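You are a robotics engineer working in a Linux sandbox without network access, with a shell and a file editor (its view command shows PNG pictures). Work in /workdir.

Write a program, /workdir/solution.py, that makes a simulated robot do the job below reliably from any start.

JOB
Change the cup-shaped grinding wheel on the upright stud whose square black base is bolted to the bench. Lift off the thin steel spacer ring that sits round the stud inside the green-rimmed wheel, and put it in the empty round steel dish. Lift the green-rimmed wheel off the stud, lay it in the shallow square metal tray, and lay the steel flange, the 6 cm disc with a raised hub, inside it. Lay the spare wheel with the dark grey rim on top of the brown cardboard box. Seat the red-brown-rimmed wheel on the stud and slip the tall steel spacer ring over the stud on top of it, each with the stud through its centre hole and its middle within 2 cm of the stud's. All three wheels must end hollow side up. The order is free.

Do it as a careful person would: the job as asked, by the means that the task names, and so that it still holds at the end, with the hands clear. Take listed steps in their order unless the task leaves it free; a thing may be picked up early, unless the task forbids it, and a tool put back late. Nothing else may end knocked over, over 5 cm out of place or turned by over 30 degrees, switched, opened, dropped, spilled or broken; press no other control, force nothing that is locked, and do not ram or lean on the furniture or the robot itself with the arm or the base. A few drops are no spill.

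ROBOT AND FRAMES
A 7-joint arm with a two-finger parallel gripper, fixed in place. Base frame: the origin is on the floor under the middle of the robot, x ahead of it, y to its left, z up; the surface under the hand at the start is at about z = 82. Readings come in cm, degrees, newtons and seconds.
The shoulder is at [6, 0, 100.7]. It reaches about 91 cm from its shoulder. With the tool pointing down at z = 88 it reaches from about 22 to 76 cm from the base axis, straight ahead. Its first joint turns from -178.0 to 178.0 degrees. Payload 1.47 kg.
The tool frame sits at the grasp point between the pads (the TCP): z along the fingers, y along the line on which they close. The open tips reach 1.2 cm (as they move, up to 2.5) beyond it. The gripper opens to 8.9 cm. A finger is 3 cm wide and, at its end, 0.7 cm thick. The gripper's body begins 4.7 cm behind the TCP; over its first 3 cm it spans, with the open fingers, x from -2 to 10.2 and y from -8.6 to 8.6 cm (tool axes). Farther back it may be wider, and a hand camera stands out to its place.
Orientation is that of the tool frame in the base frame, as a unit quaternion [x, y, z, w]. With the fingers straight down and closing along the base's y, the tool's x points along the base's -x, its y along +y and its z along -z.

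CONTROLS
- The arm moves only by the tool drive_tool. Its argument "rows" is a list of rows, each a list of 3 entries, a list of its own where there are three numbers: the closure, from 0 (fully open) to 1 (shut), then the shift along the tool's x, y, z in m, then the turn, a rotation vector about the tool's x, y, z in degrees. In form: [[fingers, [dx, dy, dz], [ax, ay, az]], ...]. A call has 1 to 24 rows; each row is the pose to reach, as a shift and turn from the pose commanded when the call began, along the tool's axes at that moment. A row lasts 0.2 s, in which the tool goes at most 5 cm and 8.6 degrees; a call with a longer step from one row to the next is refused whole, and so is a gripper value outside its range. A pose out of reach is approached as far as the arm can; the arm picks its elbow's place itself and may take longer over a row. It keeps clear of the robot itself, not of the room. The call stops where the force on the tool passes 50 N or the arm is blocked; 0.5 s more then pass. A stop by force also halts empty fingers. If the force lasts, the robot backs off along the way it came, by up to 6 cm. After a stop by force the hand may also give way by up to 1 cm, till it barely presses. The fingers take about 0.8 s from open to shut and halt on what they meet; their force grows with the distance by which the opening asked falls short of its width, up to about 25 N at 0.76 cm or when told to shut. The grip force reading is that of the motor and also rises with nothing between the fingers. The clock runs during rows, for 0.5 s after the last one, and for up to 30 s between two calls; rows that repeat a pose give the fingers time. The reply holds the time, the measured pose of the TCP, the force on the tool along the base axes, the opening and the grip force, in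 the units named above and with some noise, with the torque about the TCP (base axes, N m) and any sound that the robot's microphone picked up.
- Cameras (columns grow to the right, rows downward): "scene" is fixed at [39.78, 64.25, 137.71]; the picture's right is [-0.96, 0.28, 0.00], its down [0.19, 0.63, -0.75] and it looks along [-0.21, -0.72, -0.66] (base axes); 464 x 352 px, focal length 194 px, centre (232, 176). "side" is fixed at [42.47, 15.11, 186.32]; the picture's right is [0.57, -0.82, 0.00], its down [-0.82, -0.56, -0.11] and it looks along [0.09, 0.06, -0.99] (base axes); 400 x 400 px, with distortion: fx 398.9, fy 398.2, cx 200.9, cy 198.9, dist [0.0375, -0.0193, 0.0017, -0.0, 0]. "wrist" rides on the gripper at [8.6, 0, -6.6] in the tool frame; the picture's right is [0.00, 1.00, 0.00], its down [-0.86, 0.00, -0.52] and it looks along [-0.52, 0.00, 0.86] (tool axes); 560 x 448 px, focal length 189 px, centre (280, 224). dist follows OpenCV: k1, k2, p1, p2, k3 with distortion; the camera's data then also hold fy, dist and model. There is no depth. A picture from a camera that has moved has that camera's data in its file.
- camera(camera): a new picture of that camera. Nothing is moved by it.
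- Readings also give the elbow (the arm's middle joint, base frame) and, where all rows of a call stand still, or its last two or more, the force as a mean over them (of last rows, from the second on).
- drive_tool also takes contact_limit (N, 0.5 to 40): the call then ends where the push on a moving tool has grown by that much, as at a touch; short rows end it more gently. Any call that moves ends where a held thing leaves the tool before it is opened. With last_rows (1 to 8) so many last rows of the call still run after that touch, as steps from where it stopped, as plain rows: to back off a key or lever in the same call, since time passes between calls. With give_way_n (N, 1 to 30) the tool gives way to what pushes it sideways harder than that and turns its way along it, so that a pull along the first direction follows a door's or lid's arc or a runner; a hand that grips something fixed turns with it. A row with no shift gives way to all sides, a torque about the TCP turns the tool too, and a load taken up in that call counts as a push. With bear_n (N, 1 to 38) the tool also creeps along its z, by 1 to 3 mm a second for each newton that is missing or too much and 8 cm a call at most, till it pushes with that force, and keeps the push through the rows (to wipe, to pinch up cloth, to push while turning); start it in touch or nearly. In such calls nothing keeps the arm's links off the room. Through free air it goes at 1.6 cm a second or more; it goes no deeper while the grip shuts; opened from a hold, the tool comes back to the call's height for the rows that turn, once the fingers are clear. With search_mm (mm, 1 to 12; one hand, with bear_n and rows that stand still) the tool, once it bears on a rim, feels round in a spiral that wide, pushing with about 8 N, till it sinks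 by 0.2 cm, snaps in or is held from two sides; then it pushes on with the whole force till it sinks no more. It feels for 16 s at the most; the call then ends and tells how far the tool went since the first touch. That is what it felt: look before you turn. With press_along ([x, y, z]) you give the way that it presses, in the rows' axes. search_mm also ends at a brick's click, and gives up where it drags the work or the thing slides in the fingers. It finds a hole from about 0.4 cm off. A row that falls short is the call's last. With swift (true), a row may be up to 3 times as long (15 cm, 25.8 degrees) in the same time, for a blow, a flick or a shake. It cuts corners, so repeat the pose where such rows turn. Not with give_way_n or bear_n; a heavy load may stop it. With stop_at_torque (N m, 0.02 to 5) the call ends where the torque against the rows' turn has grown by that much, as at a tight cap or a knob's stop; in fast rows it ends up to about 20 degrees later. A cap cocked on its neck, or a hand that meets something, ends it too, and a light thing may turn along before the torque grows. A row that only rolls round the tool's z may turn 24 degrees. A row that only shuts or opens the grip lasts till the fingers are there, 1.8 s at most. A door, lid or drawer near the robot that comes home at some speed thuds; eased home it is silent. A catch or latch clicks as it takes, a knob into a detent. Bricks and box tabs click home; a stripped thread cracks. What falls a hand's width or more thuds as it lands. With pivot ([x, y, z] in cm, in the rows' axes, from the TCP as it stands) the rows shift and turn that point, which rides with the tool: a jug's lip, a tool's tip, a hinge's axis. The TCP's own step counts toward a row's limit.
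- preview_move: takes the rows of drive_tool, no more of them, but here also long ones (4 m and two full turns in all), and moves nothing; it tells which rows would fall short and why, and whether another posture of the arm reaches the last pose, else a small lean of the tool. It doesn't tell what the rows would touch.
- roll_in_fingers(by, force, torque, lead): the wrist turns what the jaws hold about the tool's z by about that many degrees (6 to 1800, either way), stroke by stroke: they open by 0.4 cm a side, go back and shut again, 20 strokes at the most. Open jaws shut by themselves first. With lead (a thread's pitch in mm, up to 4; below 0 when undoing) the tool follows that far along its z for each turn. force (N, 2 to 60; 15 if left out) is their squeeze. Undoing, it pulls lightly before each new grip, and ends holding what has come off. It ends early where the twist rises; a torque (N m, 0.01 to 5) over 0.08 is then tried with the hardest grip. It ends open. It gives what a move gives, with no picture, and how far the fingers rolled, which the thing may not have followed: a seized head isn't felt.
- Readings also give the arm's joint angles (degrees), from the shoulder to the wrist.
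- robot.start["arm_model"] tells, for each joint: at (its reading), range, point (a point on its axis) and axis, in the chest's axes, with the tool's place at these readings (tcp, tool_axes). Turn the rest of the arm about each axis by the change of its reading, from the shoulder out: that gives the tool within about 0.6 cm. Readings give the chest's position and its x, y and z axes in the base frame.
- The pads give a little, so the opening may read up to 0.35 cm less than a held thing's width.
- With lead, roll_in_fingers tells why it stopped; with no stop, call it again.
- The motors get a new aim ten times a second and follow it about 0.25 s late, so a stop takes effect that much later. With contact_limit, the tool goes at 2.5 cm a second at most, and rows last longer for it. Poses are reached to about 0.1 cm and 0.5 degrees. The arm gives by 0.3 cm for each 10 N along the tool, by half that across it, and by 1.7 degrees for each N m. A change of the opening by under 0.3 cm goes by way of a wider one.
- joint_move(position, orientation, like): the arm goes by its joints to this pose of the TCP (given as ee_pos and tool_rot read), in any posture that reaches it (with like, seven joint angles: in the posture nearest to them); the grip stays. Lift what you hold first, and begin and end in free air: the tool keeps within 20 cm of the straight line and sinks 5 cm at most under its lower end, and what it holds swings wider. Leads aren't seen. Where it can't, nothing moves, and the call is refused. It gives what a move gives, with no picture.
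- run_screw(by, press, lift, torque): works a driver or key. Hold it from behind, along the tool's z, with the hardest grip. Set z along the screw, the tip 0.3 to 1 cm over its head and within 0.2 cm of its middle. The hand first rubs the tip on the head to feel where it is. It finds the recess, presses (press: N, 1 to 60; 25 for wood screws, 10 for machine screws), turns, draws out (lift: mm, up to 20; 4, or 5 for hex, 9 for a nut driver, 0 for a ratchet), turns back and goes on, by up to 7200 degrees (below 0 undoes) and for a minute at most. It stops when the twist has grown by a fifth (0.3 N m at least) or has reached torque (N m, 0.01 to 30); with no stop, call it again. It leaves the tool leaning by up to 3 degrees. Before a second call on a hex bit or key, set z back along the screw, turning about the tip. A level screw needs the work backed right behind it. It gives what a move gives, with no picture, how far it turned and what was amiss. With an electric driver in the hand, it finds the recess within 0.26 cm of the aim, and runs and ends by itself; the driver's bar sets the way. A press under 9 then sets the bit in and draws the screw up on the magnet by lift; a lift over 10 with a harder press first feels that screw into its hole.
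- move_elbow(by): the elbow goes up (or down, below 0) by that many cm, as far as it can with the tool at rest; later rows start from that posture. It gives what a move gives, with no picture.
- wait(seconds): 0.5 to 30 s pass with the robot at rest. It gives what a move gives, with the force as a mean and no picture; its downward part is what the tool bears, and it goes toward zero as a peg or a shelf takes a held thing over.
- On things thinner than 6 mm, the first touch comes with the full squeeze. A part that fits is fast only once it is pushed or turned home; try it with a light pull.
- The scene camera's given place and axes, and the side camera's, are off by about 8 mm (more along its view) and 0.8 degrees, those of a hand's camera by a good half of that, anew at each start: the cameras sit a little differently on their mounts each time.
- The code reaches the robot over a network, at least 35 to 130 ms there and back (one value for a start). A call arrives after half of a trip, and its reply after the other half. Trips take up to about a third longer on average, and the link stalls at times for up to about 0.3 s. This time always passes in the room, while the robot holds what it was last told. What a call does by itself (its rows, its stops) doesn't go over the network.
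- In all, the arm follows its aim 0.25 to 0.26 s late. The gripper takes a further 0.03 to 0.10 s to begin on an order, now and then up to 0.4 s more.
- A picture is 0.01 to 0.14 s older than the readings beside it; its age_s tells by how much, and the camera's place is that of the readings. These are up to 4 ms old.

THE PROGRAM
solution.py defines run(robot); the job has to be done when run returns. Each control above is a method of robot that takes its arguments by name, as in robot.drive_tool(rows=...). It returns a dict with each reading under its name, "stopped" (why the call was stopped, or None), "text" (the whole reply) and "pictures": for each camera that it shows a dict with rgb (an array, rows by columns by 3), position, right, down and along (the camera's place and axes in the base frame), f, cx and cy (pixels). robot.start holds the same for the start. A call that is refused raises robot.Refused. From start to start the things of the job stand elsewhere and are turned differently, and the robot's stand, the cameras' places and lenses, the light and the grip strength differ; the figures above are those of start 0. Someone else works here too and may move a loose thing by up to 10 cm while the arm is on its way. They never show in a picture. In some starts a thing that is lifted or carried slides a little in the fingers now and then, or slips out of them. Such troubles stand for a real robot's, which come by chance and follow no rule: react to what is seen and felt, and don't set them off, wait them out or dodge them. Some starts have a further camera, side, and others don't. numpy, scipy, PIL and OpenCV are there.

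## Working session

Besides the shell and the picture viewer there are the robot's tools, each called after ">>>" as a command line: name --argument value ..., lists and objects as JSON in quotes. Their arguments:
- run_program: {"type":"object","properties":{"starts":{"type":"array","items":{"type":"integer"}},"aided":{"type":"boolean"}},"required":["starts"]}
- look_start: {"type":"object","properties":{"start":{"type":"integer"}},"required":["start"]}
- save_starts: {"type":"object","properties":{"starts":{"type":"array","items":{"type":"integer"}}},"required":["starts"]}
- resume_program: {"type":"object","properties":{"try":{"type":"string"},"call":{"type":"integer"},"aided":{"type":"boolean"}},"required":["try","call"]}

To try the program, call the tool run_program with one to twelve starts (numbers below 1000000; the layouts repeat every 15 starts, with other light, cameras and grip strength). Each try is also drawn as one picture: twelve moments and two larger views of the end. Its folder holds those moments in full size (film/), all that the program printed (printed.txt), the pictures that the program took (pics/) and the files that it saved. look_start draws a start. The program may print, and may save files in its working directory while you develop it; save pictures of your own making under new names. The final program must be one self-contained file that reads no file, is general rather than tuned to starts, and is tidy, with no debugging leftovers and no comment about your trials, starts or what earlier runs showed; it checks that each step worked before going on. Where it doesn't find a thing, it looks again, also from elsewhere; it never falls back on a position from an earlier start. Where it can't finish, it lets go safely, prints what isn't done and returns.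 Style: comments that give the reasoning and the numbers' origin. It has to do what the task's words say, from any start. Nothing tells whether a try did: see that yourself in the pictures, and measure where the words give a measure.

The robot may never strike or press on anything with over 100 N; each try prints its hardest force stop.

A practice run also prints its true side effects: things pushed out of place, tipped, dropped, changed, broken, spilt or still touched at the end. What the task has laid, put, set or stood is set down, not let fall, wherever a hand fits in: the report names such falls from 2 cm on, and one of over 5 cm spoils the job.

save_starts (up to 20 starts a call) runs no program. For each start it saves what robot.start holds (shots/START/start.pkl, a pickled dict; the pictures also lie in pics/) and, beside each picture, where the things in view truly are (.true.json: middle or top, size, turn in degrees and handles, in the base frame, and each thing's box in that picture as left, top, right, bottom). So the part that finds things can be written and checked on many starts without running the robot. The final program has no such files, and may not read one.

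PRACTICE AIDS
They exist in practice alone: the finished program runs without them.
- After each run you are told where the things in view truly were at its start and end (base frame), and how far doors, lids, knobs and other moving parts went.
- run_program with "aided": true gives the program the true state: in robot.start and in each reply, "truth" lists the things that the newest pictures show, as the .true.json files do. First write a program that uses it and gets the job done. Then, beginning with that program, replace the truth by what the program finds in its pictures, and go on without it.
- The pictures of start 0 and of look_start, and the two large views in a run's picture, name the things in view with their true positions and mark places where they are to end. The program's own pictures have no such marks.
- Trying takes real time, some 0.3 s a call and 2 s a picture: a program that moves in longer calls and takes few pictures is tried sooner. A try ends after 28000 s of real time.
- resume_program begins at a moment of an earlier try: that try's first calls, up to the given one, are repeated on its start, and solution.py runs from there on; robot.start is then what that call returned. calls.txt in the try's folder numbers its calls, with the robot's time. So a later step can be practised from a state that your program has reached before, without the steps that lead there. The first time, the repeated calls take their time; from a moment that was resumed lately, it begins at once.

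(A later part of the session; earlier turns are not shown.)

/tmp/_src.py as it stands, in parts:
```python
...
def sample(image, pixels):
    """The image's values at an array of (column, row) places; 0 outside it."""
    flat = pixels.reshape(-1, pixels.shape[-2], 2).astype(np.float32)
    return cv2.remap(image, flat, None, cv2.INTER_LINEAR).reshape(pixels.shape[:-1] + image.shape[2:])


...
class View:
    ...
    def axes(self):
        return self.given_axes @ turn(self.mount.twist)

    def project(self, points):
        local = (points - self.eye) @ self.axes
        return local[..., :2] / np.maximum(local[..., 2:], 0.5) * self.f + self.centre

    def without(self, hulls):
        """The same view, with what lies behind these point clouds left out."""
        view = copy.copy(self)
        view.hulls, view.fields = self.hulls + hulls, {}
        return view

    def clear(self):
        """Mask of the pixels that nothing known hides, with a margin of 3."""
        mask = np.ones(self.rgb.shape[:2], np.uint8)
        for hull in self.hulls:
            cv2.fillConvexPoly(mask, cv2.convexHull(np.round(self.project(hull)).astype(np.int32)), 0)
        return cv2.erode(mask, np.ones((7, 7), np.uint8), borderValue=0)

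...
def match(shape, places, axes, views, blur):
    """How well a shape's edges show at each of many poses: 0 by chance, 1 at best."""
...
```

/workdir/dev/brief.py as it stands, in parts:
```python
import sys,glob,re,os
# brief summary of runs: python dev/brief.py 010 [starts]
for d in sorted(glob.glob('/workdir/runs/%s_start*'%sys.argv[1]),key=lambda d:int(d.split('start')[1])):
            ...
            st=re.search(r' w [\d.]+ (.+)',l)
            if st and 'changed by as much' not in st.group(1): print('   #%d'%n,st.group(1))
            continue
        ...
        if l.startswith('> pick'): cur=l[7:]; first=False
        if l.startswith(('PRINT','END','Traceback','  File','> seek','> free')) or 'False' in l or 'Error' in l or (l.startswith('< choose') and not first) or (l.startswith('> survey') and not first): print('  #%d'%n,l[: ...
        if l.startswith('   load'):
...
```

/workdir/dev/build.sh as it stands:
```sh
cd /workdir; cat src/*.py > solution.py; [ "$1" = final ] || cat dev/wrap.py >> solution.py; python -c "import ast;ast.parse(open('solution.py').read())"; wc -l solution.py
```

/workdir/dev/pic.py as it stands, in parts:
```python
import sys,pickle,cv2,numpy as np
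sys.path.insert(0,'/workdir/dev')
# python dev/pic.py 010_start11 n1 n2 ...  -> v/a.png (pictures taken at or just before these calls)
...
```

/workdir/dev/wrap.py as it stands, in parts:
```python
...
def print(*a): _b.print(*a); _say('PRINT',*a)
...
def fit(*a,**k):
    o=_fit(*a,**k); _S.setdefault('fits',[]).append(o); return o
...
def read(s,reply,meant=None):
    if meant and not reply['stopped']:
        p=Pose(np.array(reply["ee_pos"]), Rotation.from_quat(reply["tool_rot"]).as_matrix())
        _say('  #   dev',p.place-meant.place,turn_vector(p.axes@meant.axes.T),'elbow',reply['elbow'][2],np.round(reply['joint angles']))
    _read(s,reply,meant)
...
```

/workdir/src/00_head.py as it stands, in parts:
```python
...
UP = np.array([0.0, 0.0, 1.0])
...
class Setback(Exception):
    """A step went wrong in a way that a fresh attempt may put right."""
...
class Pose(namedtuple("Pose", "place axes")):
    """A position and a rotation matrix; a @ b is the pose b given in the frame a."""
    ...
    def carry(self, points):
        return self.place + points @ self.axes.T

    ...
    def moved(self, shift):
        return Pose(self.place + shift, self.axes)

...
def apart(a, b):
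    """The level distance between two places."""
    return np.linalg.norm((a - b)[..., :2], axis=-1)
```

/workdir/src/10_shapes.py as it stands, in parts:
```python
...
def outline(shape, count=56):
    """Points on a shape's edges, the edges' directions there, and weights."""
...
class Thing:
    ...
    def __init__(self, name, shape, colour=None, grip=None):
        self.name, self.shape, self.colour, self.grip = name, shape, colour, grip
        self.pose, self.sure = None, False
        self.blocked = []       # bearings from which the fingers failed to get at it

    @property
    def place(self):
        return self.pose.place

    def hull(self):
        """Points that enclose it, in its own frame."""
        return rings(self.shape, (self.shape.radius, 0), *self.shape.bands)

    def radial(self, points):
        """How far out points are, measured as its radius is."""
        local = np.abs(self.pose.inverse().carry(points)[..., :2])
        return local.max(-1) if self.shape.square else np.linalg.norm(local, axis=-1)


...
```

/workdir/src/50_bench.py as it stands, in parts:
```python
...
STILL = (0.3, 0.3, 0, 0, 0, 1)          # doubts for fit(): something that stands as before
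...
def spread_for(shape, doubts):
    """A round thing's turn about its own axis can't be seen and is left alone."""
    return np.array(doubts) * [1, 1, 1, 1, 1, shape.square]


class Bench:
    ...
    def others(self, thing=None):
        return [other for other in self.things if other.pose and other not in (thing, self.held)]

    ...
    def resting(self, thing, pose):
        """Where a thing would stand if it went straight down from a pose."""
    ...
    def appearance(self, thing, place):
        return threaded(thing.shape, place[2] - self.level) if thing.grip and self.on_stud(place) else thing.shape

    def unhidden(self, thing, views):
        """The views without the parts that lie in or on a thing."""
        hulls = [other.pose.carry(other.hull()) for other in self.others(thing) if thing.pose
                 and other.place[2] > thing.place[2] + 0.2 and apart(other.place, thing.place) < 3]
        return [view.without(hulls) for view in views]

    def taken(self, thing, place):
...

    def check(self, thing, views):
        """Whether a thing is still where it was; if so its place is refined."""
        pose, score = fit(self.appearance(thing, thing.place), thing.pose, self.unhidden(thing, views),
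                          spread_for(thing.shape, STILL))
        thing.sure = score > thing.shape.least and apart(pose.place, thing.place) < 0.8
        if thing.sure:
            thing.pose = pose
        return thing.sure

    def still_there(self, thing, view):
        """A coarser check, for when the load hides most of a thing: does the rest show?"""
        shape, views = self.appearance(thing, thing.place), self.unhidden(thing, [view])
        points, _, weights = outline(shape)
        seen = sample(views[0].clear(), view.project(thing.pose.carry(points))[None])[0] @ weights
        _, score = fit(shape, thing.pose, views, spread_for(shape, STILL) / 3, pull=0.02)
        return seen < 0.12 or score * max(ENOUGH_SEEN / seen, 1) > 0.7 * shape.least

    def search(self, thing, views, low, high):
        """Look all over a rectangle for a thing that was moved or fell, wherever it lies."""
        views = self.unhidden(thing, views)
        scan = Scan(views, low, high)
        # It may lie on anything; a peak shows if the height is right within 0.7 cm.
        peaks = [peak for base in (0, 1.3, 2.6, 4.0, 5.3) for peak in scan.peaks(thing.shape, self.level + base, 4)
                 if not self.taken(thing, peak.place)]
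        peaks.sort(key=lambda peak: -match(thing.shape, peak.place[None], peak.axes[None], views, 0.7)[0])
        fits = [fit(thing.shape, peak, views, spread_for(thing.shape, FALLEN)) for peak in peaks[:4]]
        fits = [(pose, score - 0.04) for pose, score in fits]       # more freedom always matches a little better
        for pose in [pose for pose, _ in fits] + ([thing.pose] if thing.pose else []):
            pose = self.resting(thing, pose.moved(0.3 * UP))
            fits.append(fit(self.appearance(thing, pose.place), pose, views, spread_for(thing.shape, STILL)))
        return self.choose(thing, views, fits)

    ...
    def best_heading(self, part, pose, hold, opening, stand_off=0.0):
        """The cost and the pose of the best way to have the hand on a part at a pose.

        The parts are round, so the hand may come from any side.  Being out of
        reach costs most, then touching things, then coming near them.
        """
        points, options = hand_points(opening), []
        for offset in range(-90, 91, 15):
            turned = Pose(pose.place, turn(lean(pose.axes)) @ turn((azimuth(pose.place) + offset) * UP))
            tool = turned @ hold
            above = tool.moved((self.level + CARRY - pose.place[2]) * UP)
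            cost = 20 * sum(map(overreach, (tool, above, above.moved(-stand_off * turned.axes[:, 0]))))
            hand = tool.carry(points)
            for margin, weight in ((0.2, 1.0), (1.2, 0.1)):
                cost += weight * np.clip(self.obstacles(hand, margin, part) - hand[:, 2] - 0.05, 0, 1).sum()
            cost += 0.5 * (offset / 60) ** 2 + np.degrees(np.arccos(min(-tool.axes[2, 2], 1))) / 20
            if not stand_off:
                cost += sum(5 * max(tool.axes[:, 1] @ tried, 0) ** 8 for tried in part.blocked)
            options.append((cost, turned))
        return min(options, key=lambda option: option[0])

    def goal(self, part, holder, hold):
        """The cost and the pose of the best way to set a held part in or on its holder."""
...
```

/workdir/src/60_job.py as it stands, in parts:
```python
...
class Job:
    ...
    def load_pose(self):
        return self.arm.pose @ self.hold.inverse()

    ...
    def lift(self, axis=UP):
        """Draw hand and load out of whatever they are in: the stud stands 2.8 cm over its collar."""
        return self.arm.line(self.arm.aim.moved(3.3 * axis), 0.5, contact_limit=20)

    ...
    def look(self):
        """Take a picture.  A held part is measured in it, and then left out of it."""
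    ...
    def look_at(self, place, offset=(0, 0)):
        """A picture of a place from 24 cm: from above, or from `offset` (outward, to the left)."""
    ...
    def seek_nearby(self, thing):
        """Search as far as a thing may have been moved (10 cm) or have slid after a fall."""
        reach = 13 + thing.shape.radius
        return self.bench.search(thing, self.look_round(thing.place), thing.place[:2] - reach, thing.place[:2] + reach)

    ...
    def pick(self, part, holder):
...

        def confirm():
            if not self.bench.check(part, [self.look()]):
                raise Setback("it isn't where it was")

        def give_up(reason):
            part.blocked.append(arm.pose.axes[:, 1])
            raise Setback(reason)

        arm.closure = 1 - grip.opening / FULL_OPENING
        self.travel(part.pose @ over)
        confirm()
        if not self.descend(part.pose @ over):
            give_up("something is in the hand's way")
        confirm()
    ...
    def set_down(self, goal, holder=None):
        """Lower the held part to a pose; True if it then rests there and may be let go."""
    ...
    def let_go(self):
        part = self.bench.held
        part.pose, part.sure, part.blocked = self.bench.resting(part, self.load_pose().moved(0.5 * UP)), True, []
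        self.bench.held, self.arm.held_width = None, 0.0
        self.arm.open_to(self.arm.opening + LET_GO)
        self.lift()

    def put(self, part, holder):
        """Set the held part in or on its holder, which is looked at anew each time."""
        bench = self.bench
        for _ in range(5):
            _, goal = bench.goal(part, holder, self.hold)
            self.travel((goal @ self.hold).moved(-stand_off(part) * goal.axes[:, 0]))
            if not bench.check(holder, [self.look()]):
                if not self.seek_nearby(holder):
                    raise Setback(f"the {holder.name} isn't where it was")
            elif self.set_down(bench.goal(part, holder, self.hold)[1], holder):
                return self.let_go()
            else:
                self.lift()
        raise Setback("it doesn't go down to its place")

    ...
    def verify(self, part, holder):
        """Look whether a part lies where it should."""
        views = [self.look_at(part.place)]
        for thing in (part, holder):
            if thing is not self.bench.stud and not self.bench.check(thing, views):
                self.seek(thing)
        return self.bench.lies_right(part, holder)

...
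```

View /workdir/v/a.png

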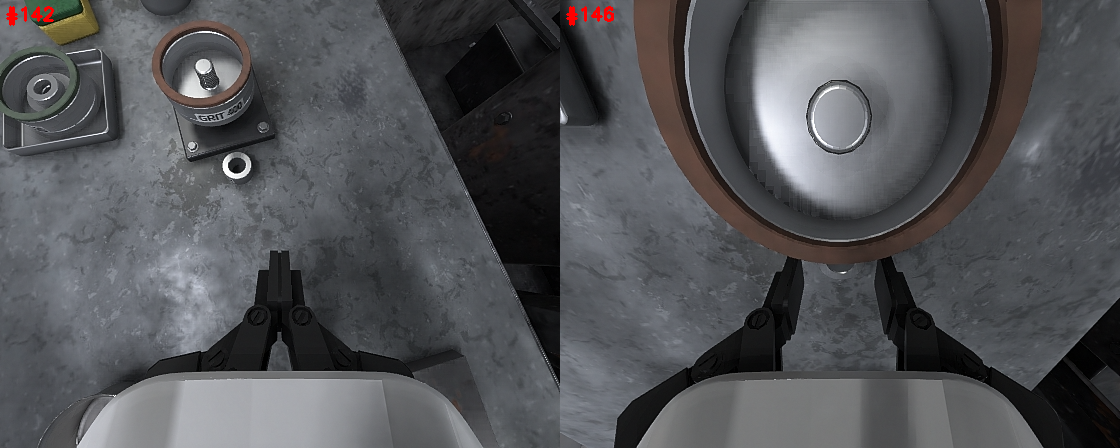

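```bash
cd /workdir && awk '/#165 /,/#190 /' runs/010_start9/log.txt | cut -c1-170; awk '/#141 /,/#149 /' runs/010_start4/log.txt | cut -c1-170
```

```text
  #165 pic 47
< check red-brown-rimmed wheel True 0.70 [76.03  0.01 86.03] err [0.03 0.01 0.08] tilt 0 cpu 0.1
< lies_right red-brown-rimmed wheel stud True cpu 0.0
> pick tall ring red-brown-rimmed wheel
< plan_hold tall ring red-brown-rimmed wheel tilt 28 side 0 turn 0 cpu 0.4
  #166 drive 8  t 311.4 [83.99, 13.17, 94.43] F [1.0, -0.3, -0.7] w 5.04 
  #   dev [ 0.02 -0.09  0.02] [-0.15 -0.11  0.  ] elbow 113.29 [ 169.  -57. -138.   56.  -43.   51.   17.]
  #167 move_ 0 {'by': 30} t 312.5 [84.0, 13.18, 94.45] F [0.5, -0.2, -0.7] w 5.04 
  #168 pic 48
< check tall ring True 0.81 [84.76 13.44 82.03] err [0.06 0.04 0.03] tilt 0 cpu 0.1
  #169 drive 14 {'contact_limit': 5} t 316.1 [84.07, 13.32, 87.7] F [0.3, 0.2, -0.2] w 5.04 
  #   dev [ 0.03  0.   -0.01] [-0.14 -0.25  0.01] elbow 111.56 [ 168.  -61. -139.   60.  -48.   44.   21.]
  #170 pic 49
< check tall ring True 0.63 [84.79 13.43 82.03] err [0.09 0.03 0.03] tilt 0 cpu 0.1
  #171 drive 12 {'contact_limit': 3} t 319.3 [84.08, 13.31, 85.31] F [-0.4, -0.4, 0.4] w 5.04 
  #   dev [0.01 0.   0.  ] [0.31 0.04 0.  ] elbow 110.43 [ 168.  -63. -139.   60.  -49.   42.   22.]
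  #172 drive 1  t 320.6 [84.08, 13.29, 85.3] F [0.0, 0.2, -0.8] w 3.48 
  #   dev [ 0.01 -0.02 -0.01] [0.19 0.02 0.  ] elbow 110.43 [ 168.  -63. -139.   60.  -49.   42.   22.]
  #173 drive 7 {'contact_limit': 20} t 322.6 [84.07, 13.41, 88.63] F [-0.2, -0.3, -0.4] w 3.48 
  #   dev [-0.01  0.11  0.02] [0.1  0.12 0.  ] elbow 111.71 [ 167.  -61. -137.   59.  -48.   46.   20.]
> put tall ring red-brown-rimmed wheel
  #174 drive 4  t 324.2 [84.07, 13.33, 94.81] F [0.2, -0.2, -1.1] w 3.48 
  #   dev [-0.   -0.01  0.01] [-0.05  0.07 -0.03] elbow 113.11 [ 168.  -58. -134.   54.  -46.   53.   18.]
  #175 drive 5  t 325.9 [74.27, -0.02, 94.86] F [0.3, -0.2, -1.3] w 3.48 
  #   dev [-0.05 -0.08  0.06] [-0.2  -0.   -0.04] elbow 123.13 [ 139.  -35. -130.   96.  -43.   37.   26.]
  #176 pic 50
   load 0.56 0.56 slid [-0.01  0.04  0.03] [-0.    0.12 -0.  ] err [0.18 0.03 0.43] tilt 1
< check red-brown-rimmed wheel True 0.72 [76.08  0.02 86.03] err [0.08 0.02 0.08] tilt 0 cpu 0.1
  #177 drive 1  t 327.3 [75.27, 0.03, 94.75] F [-0.2, -0.3, -0.5] w 3.48 
  #   dev [-0.06  0.01 -0.01] [-0.2   0.12 -0.04] elbow 122.1 [ 141.  -37. -131.   93.  -43.   38.   26.]
  #178 drive 5 {'contact_limit': 5} t 328.9 [75.37, 0.03, 92.65] F [-0.6, 0.3, -1.0] w 3.48 
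  #   dev [ 0.04  0.01 -0.01] [ 0.16 -0.1  -0.07] elbow 121.48 [ 142.  -38. -133.   94.  -44.   35.   27.]
  #179 pic 51
   load 0.50 0.53 slid [ 0.01  0.03 -0.07] [ 0.   -0.43  0.  ] err [0.1  0.08 0.31] tilt 1
< still_there red-brown-rimmed wheel True 0.76 cpu 0.1
  #180 drive 1  t 330.3 [75.32, 0.07, 92.82] F [1.4, 0.6, -0.7] w 3.48 
  #   dev [-0.02  0.04  0.04] [ 0.16  0.04 -0.07] elbow 121.48 [ 142.  -38. -133.   93.  -44.   36.   26.]
  #181 drive 17 {'contact_limit': 3} t 331.8 [75.36, 0.08, 92.48] F [-0.3, 0.6, 0.8] w 3.48 stopped in row 5: the force on the tool changed by as much as was aske
  #182 drive 3 {'bear_n': 8, 'search_mm': 3} t 348.0 [75.42, -0.09, 90.56] F [-0.9, 0.2, -0.2] w 3.48 stopped in row 3: it sank and bears again, or is held from two sides
  #183 drive 3 {'bear_n': 8, 'search_mm': 3} t 352.9 [75.32, -0.07, 90.52] F [0.8, -0.6, 0.5] w 3.48 stopped in row 3: it sank and bears again, or is held from two sides;
  #184 drive 3 {'bear_n': 8, 'search_mm': 3} t 358.9 [75.42, -0.04, 90.51] F [-0.6, -0.1, 0.7] w 3.48 stopped in row 3: it sank and bears again, or is held from two sides
  #185 pic 52
   load 0.51 0.52 slid [ 0.01  0.02 -0.14] [ 0.   -0.44  0.  ] err [0.22 0.   0.23] tilt 0
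< still_there red-brown-rimmed wheel True 0.78 cpu 0.1
< set_down red-brown-rimmed wheel (np.True_, array([ 0.21, -0.07,  0.19])) cpu 0.6
> let_go
  #186 drive 1  t 360.2 [75.42, -0.04, 90.51] F [-0.3, -0.2, 0.5] w 4.33 
  #   dev [0. 0. 0.] [ 0.11 -0.    0.03] elbow 120.86 [ 140.  -41. -132.   96.  -51.   32.   33.]
  #187 drive 7 {'contact_limit': 20} t 362.2 [75.42, -0.01, 93.72] F [-0.2, 0.5, -0.8] w 4.33 
  #   dev [ 0.    0.03 -0.09] [ 0.07 -0.    0.02] elbow 121.7 [ 139.  -39. -129.   94.  -48.   36.   30.]
> verify tall ring red-brown-rimmed wheel
  #188 drive 1  t 363.6 [75.39, -0.03, 94.34] F [0.6, 0.1, -0.4] w 0.0 
  #   dev [-0.03 -0.   -0.03] [-0.07  0.   -0.02] elbow 121.68 [ 138.  -38. -128.   94.  -48.   37.   30.]
  #189 drive 4  t 365.2 [68.97, 0.07, 102.9] F [-0.2, -0.2, -0.6] w 0.0 
  #   dev [ 0.04  0.07 -0.04] [ 0.02 -0.33 -0.23] elbow 123.68 [ 139.  -34. -121.   79.  -32.   73.   18.]
  #190 pic 53
  #141 move_ 0 {'by': 30} t 243.6 [67.76, 27.7, 95.26] F [0.6, 0.0, -2.8] w 1.19 
  #142 drive 5 {'contact_limit': 5} t 245.2 [67.51, 27.92, 93.14] F [0.1, 0.4, -2.2] w 1.19 
  #   dev [-0.13  0.09  0.04] [-0.46 -0.18  0.42] elbow 116.72 [ 16.  48.  18.  55. -14.  79. -21.]
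  #143 pic 40
   load 0.76 0.76 slid [-0.08  0.07 -0.04] [0.38 0.32 0.  ] err [-0.   -0.02 -0.11] tilt 0
< still_there stud True 0.00 cpu 0.1
  #144 drive 1  t 246.6 [67.62, 27.91, 93.11] F [1.6, -0.4, -2.9] w 1.19 
  #   dev [-0.01  0.06  0.02] [ 0.17  0.   -0.09] elbow 116.81 [ 15.  47.  18.  55. -14.  79. -21.]
  #145 drive 21 {'contact_limit': 3} t 248.2 [67.62, 27.94, 92.48] F [0.7, 0.2, -1.6] w 1.19 stopped in row 5: the force on the tool changed by as much as was aske
  #146 drive 3 {'bear_n': 8, 'search_mm': 3} t 254.2 [67.58, 27.76, 90.48] F [0.3, 1.0, -2.0] w 1.19 stopped in row 3: it sank and bears again, or is held from two sides;
  #147 drive 3 {'bear_n': 8, 'search_mm': 3} t 261.1 [67.59, 27.94, 89.61] F [0.9, -1.0, -1.2] w 1.19 stopped in row 3: it sank and bears again, or is held from two sides
  #148 pic 41
   load 0.66 0.66 slid [-0.09  0.06  0.01] [ 0.38  0.9  -0.  ] err [-0.02  0.   -0.06] tilt 2
< still_there stud True 0.00 cpu 0.1
< set_down stud (np.True_, array([ 0.01, -0.04,  0.1 ])) cpu 0.7
> let_go
  #149 drive 1  t 262.5 [67.59, 27.95, 89.63] F [0.0, 0.1, -0.4] w 2.04 
```

```bash
cd /workdir && python - <<'EOF'
import re,glob,numpy as np
D=[];
for f in glob.glob('runs/010_*/log.txt'):
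    for l in open(f):
        m=re.match(r'  #   dev \[(.*?)\] \[(.*?)\] elbow ([\d.]+)',l)
        if m: D.append([float(x) for x in (m.group(1)+' '+m.group(2)+' '+m.group(3)).split()])
D=np.array(D); np.set_printoptions(precision=2,suppress=True)
print(len(D),D.mean(0),np.percentile(abs(D),[50,90,99,100],axis=0),D[:,6].min())
EOF
```

```text
573 [  0.    -0.    -0.01   0.    -0.     0.   123.67] [[  0.04   0.04   0.05   0.1    0.11   0.09 125.09]
 [  0.11   0.13   0.13   0.25   0.26   0.27 130.27]
 [  0.19   0.25   0.31   0.44   0.42   0.59 130.6 ]
 [  0.24   0.46   2.01   1.7    0.93   2.26 130.71]] 100.95
```

```bash
cd /workdir && for s in 1 4 9 11; do echo == $s; grep -c move_ runs/010_start$s/log.txt; grep -B1 "elbow 1\(0\|1[0-2]\)" runs/010_start$s/log.txt | grep -v "^--" | cut -c1-140 | sed 's/dev \[.*\] \[.*\] elbow/elbow/; s/F \[.*\] w/w/' | paste - - | head -30; done; echo; grep "elbow" runs/010_start9/log.txt | sed 's/.*elbow//' | awk 'NR<=16 || NR%6==0'
```

```text
== 1
8
== 4
8
  #38 drive 12  t 88.0 [33.74, -10.44, 94.16] w 0.0 	  #   elbow 109.13 [ 32. -77. -70. 150. -30.  70. -67.]
  #190 drive 12  t 330.6 [19.94, 15.81, 97.89] w 0.0 	  #   elbow 106.37 [107. -87. -32. 160. -40.  97.  46.]
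  #193 drive 12  t 335.3 [29.31, 7.71, 94.1] w 0.0 	  #   elbow 100.95 [ 68. -93. -68. 153. -35.  84. -64.]
== 9
4
  #169 drive 14 {'contact_limit': 5} t 316.1 [84.07, 13.32, 87.7] w 5.04 	  #   elbow 111.56 [ 168.  -61. -139.   60.  -48.   44.   21.]
  #171 drive 12 {'contact_limit': 3} t 319.3 [84.08, 13.31, 85.31] w 5.04 	  #   elbow 110.43 [ 168.  -63. -139.   60.  -49.   42.   22.]
  #172 drive 1  t 320.6 [84.08, 13.29, 85.3] w 3.48 	  #   elbow 110.43 [ 168.  -63. -139.   60.  -49.   42.   22.]
  #173 drive 7 {'contact_limit': 20} t 322.6 [84.07, 13.41, 88.63] w 3.48 	  #   elbow 111.71 [ 167.  -61. -137.   59.  -48.   46.   20.]
== 11
5

 129.16 [  70.  -27.  -28.  104.  -13.  101. -138.]
 123.88 [ 42. -49.  11. 135.  13.  69. -12.]
 130.3 [ 17.  -5.  32. 111. -14.  46.  32.]
 125.94 [ 23. -42.  -4. 123.   2.  90. -25.]
 130.25 [ 24.  -2. -12. 114.  22.  31. -33.]
 123.04 [  0. -52.  -6. 137.  -8.  70.   7.]
 130.23 [  7.  -3. -34.  99.   6.  70. -32.]
 123.66 [ 29.  30.  -7.  85. -40.  65. 100.]
 125.82 [ 0. 22.  0. 82. -0. 66.  0.]
 123.26 [ -29.   30.    7.   85.   40.   65. -100.]
 117.85 [  7.  45. -12.  59.   9.  70.  -4.]
 117.65 [  7.  45. -12.  63.   9.  64.  -4.]
 117.63 [  7.  45. -12.  64.   9.  64.  -4.]
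 117.72 [  8.  46. -14.  66.  11.  62.  -5.]
 117.8 [  8.  45. -14.  62.  11.  66.  -5.]
 118.02 [  8.  45. -14.  60.  11.  69.  -5.]
 128.6 [ -0.  11. -25. 106.   6.  56.  -4.]
 119.36 [ 140.  -43. -145.   84.  -26.   61.   15.]
 122.72 [  82.  -38. -111.  108.    6.   50.  -85.]
 121.35 [ 141.  -37. -144.   76.  -22.   74.   12.]
 129.44 [ 111.   -5. -145.  125.   -4.   51.    2.]
 116.71 [ 170.  -48. -155.   57.  -19.   74.   -3.]
 126.31 [ 144.  -24. -121.  102.  -22.   64.    2.]
 119.34 [ 163.  -44. -128.   73.  -35.   77.   22.]
 124.09 [ 131.  -31. -124.   99.  -28.   65.   19.]
 124.61 [ 145.  -28. -143.  103.  -20.   56.   13.]
 117.56 [ 163.  -47. -136.   77.  -34.   68.   18.]
 116.91 [ 137.  -49. -143.   57.  -27.   82.   15.]
 115.95 [ 136.  -50. -147.   67.  -27.   69.   17.]
 115.77 [ 164.  -52. -142.   54.  -30.   82.  -15.]
 113.29 [ 169.  -57. -138.   56.  -43.   51.   17.]
 123.13 [ 139.  -35. -130.   96.  -43.   37.   26.]
 121.68 [ 138.  -38. -128.   94.  -48.   37.   30.]
 129.18 [ 114.   16. -108.  135.   20.   52.  -10.]
 125.39 [ 138.   36. -109.  137.   39.   62.  -24.]
 123.33 [ 139.  -34. -121.   80.  -32.   72.   18.]
```

```bash
cd /workdir && cat > dev/ed.py <<'EOF'
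def sub(path, old, new):
    path='/workdir/'+path; s=open(path).read(); assert s.count(old)==1,(path,old,s.count(old)); open(path,'w').write(s.replace(old,new))
EOF
python - <<'EOF'
import sys; sys.path.insert(0,'/workdir/dev')
from ed import sub
sub('src/10_shapes.py','''        self.blocked = []       # bearings from which the fingers failed to get at it
''','''        self.blocked = []       # poses from which the hand failed to get at it
''')
sub('src/50_bench.py','''    def unhidden(self, thing, views):
        """The views without the parts that lie in or on a thing."""
        hulls = [other.pose.carry(other.hull()) for other in self.others(thing) if thing.pose
                 and other.place[2] > thing.place[2] + 0.2 and apart(other.place, thing.place) < 3]
        return [view.without(hulls) for view in views]
''','''    def riders(self, thing):
        """The parts that lie in or on a thing."""
        return [other for other in self.others(thing) if thing.pose
                and other.place[2] > thing.place[2] + 0.2 and apart(other.place, thing.place) < 3]

    def unhidden(self, thing, view):
        """The view without what lies on a thing, and what stands between it and the camera."""
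        before = [other for other in self.others(thing) if apart(other.place, view.eye) < apart(thing.place, view.eye)
                  and other.radial(thing.place) > other.shape.radius and apart(other.place, thing.place) > 3]
        return view.without([other.pose.carry(other.hull()) for other in before + self.riders(thing)])
''')
sub('src/50_bench.py','''    def check(self, thing, views):
        """Whether a thing is still where it was; if so its place is refined."""
        pose, score = fit(self.appearance(thing, thing.place), thing.pose, self.unhidden(thing, views),
                          spread_for(thing.shape, STILL))
''','''    def check(self, thing, view):
        """Whether a thing is still where it was; if so its place is refined."""
        pose, score = fit(self.appearance(thing, thing.place), thing.pose, [self.unhidden(thing, view)],
                          spread_for(thing.shape, STILL))
''')
sub('src/50_bench.py','''        """A coarser check, for when the load hides most of a thing: does the rest show?"""
        shape, views = self.appearance(thing, thing.place), self.unhidden(thing, [view])
        points, _, weights = outline(shape)
        seen = sample(views[0].clear(), view.project(thing.pose.carry(points))[None])[0] @ weights
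        _, score = fit(shape, thing.pose, views, spread_for(shape, STILL) / 3, pull=0.02)
''','''        """A coarser check, for when most of a thing may be hidden: does the rest show?"""
        shape, view = self.appearance(thing, thing.place), self.unhidden(thing, view)
        points, _, weights = outline(shape)
        seen = sample(view.clear(), view.project(thing.pose.carry(points))[None])[0] @ weights
        _, score = fit(shape, thing.pose, [view], spread_for(shape, STILL) / 3, pull=0.02)
''')
sub('src/50_bench.py','''        views = self.unhidden(thing, views)
        scan = Scan''','''        views = [view.without([other.pose.carry(other.hull()) for other in self.riders(thing)]) for view in views]
        scan = Scan''')
sub('src/50_bench.py','''                cost += sum(5 * max(tool.axes[:, 1] @ tried, 0) ** 8 for tried in part.blocked)
''','''                cost += sum(5 * max(tool.axes[:, 1] @ tried.axes[:, 1], 0) ** 8
                            for tried in part.blocked if apart(tried.place, pose.place) < 1)
''')
sub('src/60_job.py','''        def confirm():
            if not self.bench.check(part, [self.look()]):
                raise Setback("it isn't where it was")

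        def give_up(reason):
            part.blocked.append(arm.pose.axes[:, 1])
            raise Setback(reason)
''','''        def give_up(reason):
            part.blocked.append(Pose(part.place, arm.pose.axes))
            raise Setback(reason)

        def confirm():
            view = self.look()
            if not (self.bench.check(part, view) or self.bench.still_there(part, view)):
                give_up("it isn't to be seen where it was")
''')
sub('src/60_job.py','''        part.pose, part.sure, part.blocked = self.bench.resting(part, self.load_pose().moved(0.5 * UP)), True, []
''','''        part.pose, part.sure = self.bench.resting(part, self.load_pose().moved(0.5 * UP)), True
''')
sub('src/60_job.py','''            if not bench.check(holder, [self.look()]):
                if not self.seek_nearby(holder):
                    raise Setback(f"the {holder.name} isn't where it was")
            elif self.set_down(bench.goal(part, holder, self.hold)[1], holder):
                return self.let_go()
            else:
                self.lift()
''','''            if not (bench.check(holder, self.look()) or self.seek_nearby(holder)):
                raise Setback(f"the {holder.name} isn't where it was")
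            if self.set_down(bench.goal(part, holder, self.hold)[1], holder):
                return self.let_go()
            self.lift()
''')
sub('src/60_job.py','''        views = [self.look_at(part.place)]
        for thing in (part, holder):
            if thing is not self.bench.stud and not self.bench.check(thing, views):''','''        view = self.look_at(part.place)
        for thing in (part, holder):
            if thing is not self.bench.stud and not self.bench.check(thing, view):''')
# brief: shorter
sub('dev/brief.py',"if st and 'changed by as much' not in st.group(1):","if st and not re.search('changed by as much|sank and bears|left the tool',st.group(1)):")
sub('dev/brief.py',"('PRINT','END','Traceback','  File','> seek','> free')","('PRINT','END','Traceback','  File')")
sub('dev/brief.py',"print('  #%d'%n,l[:230].replace('array',''))","print('  #%d'%n,re.sub(r'array|cpu.*|PRINT|All six.*','',l)[:150 if 'True' in l else 230])")
EOF
sh dev/build.sh
```

```text
1237 solution.py
```

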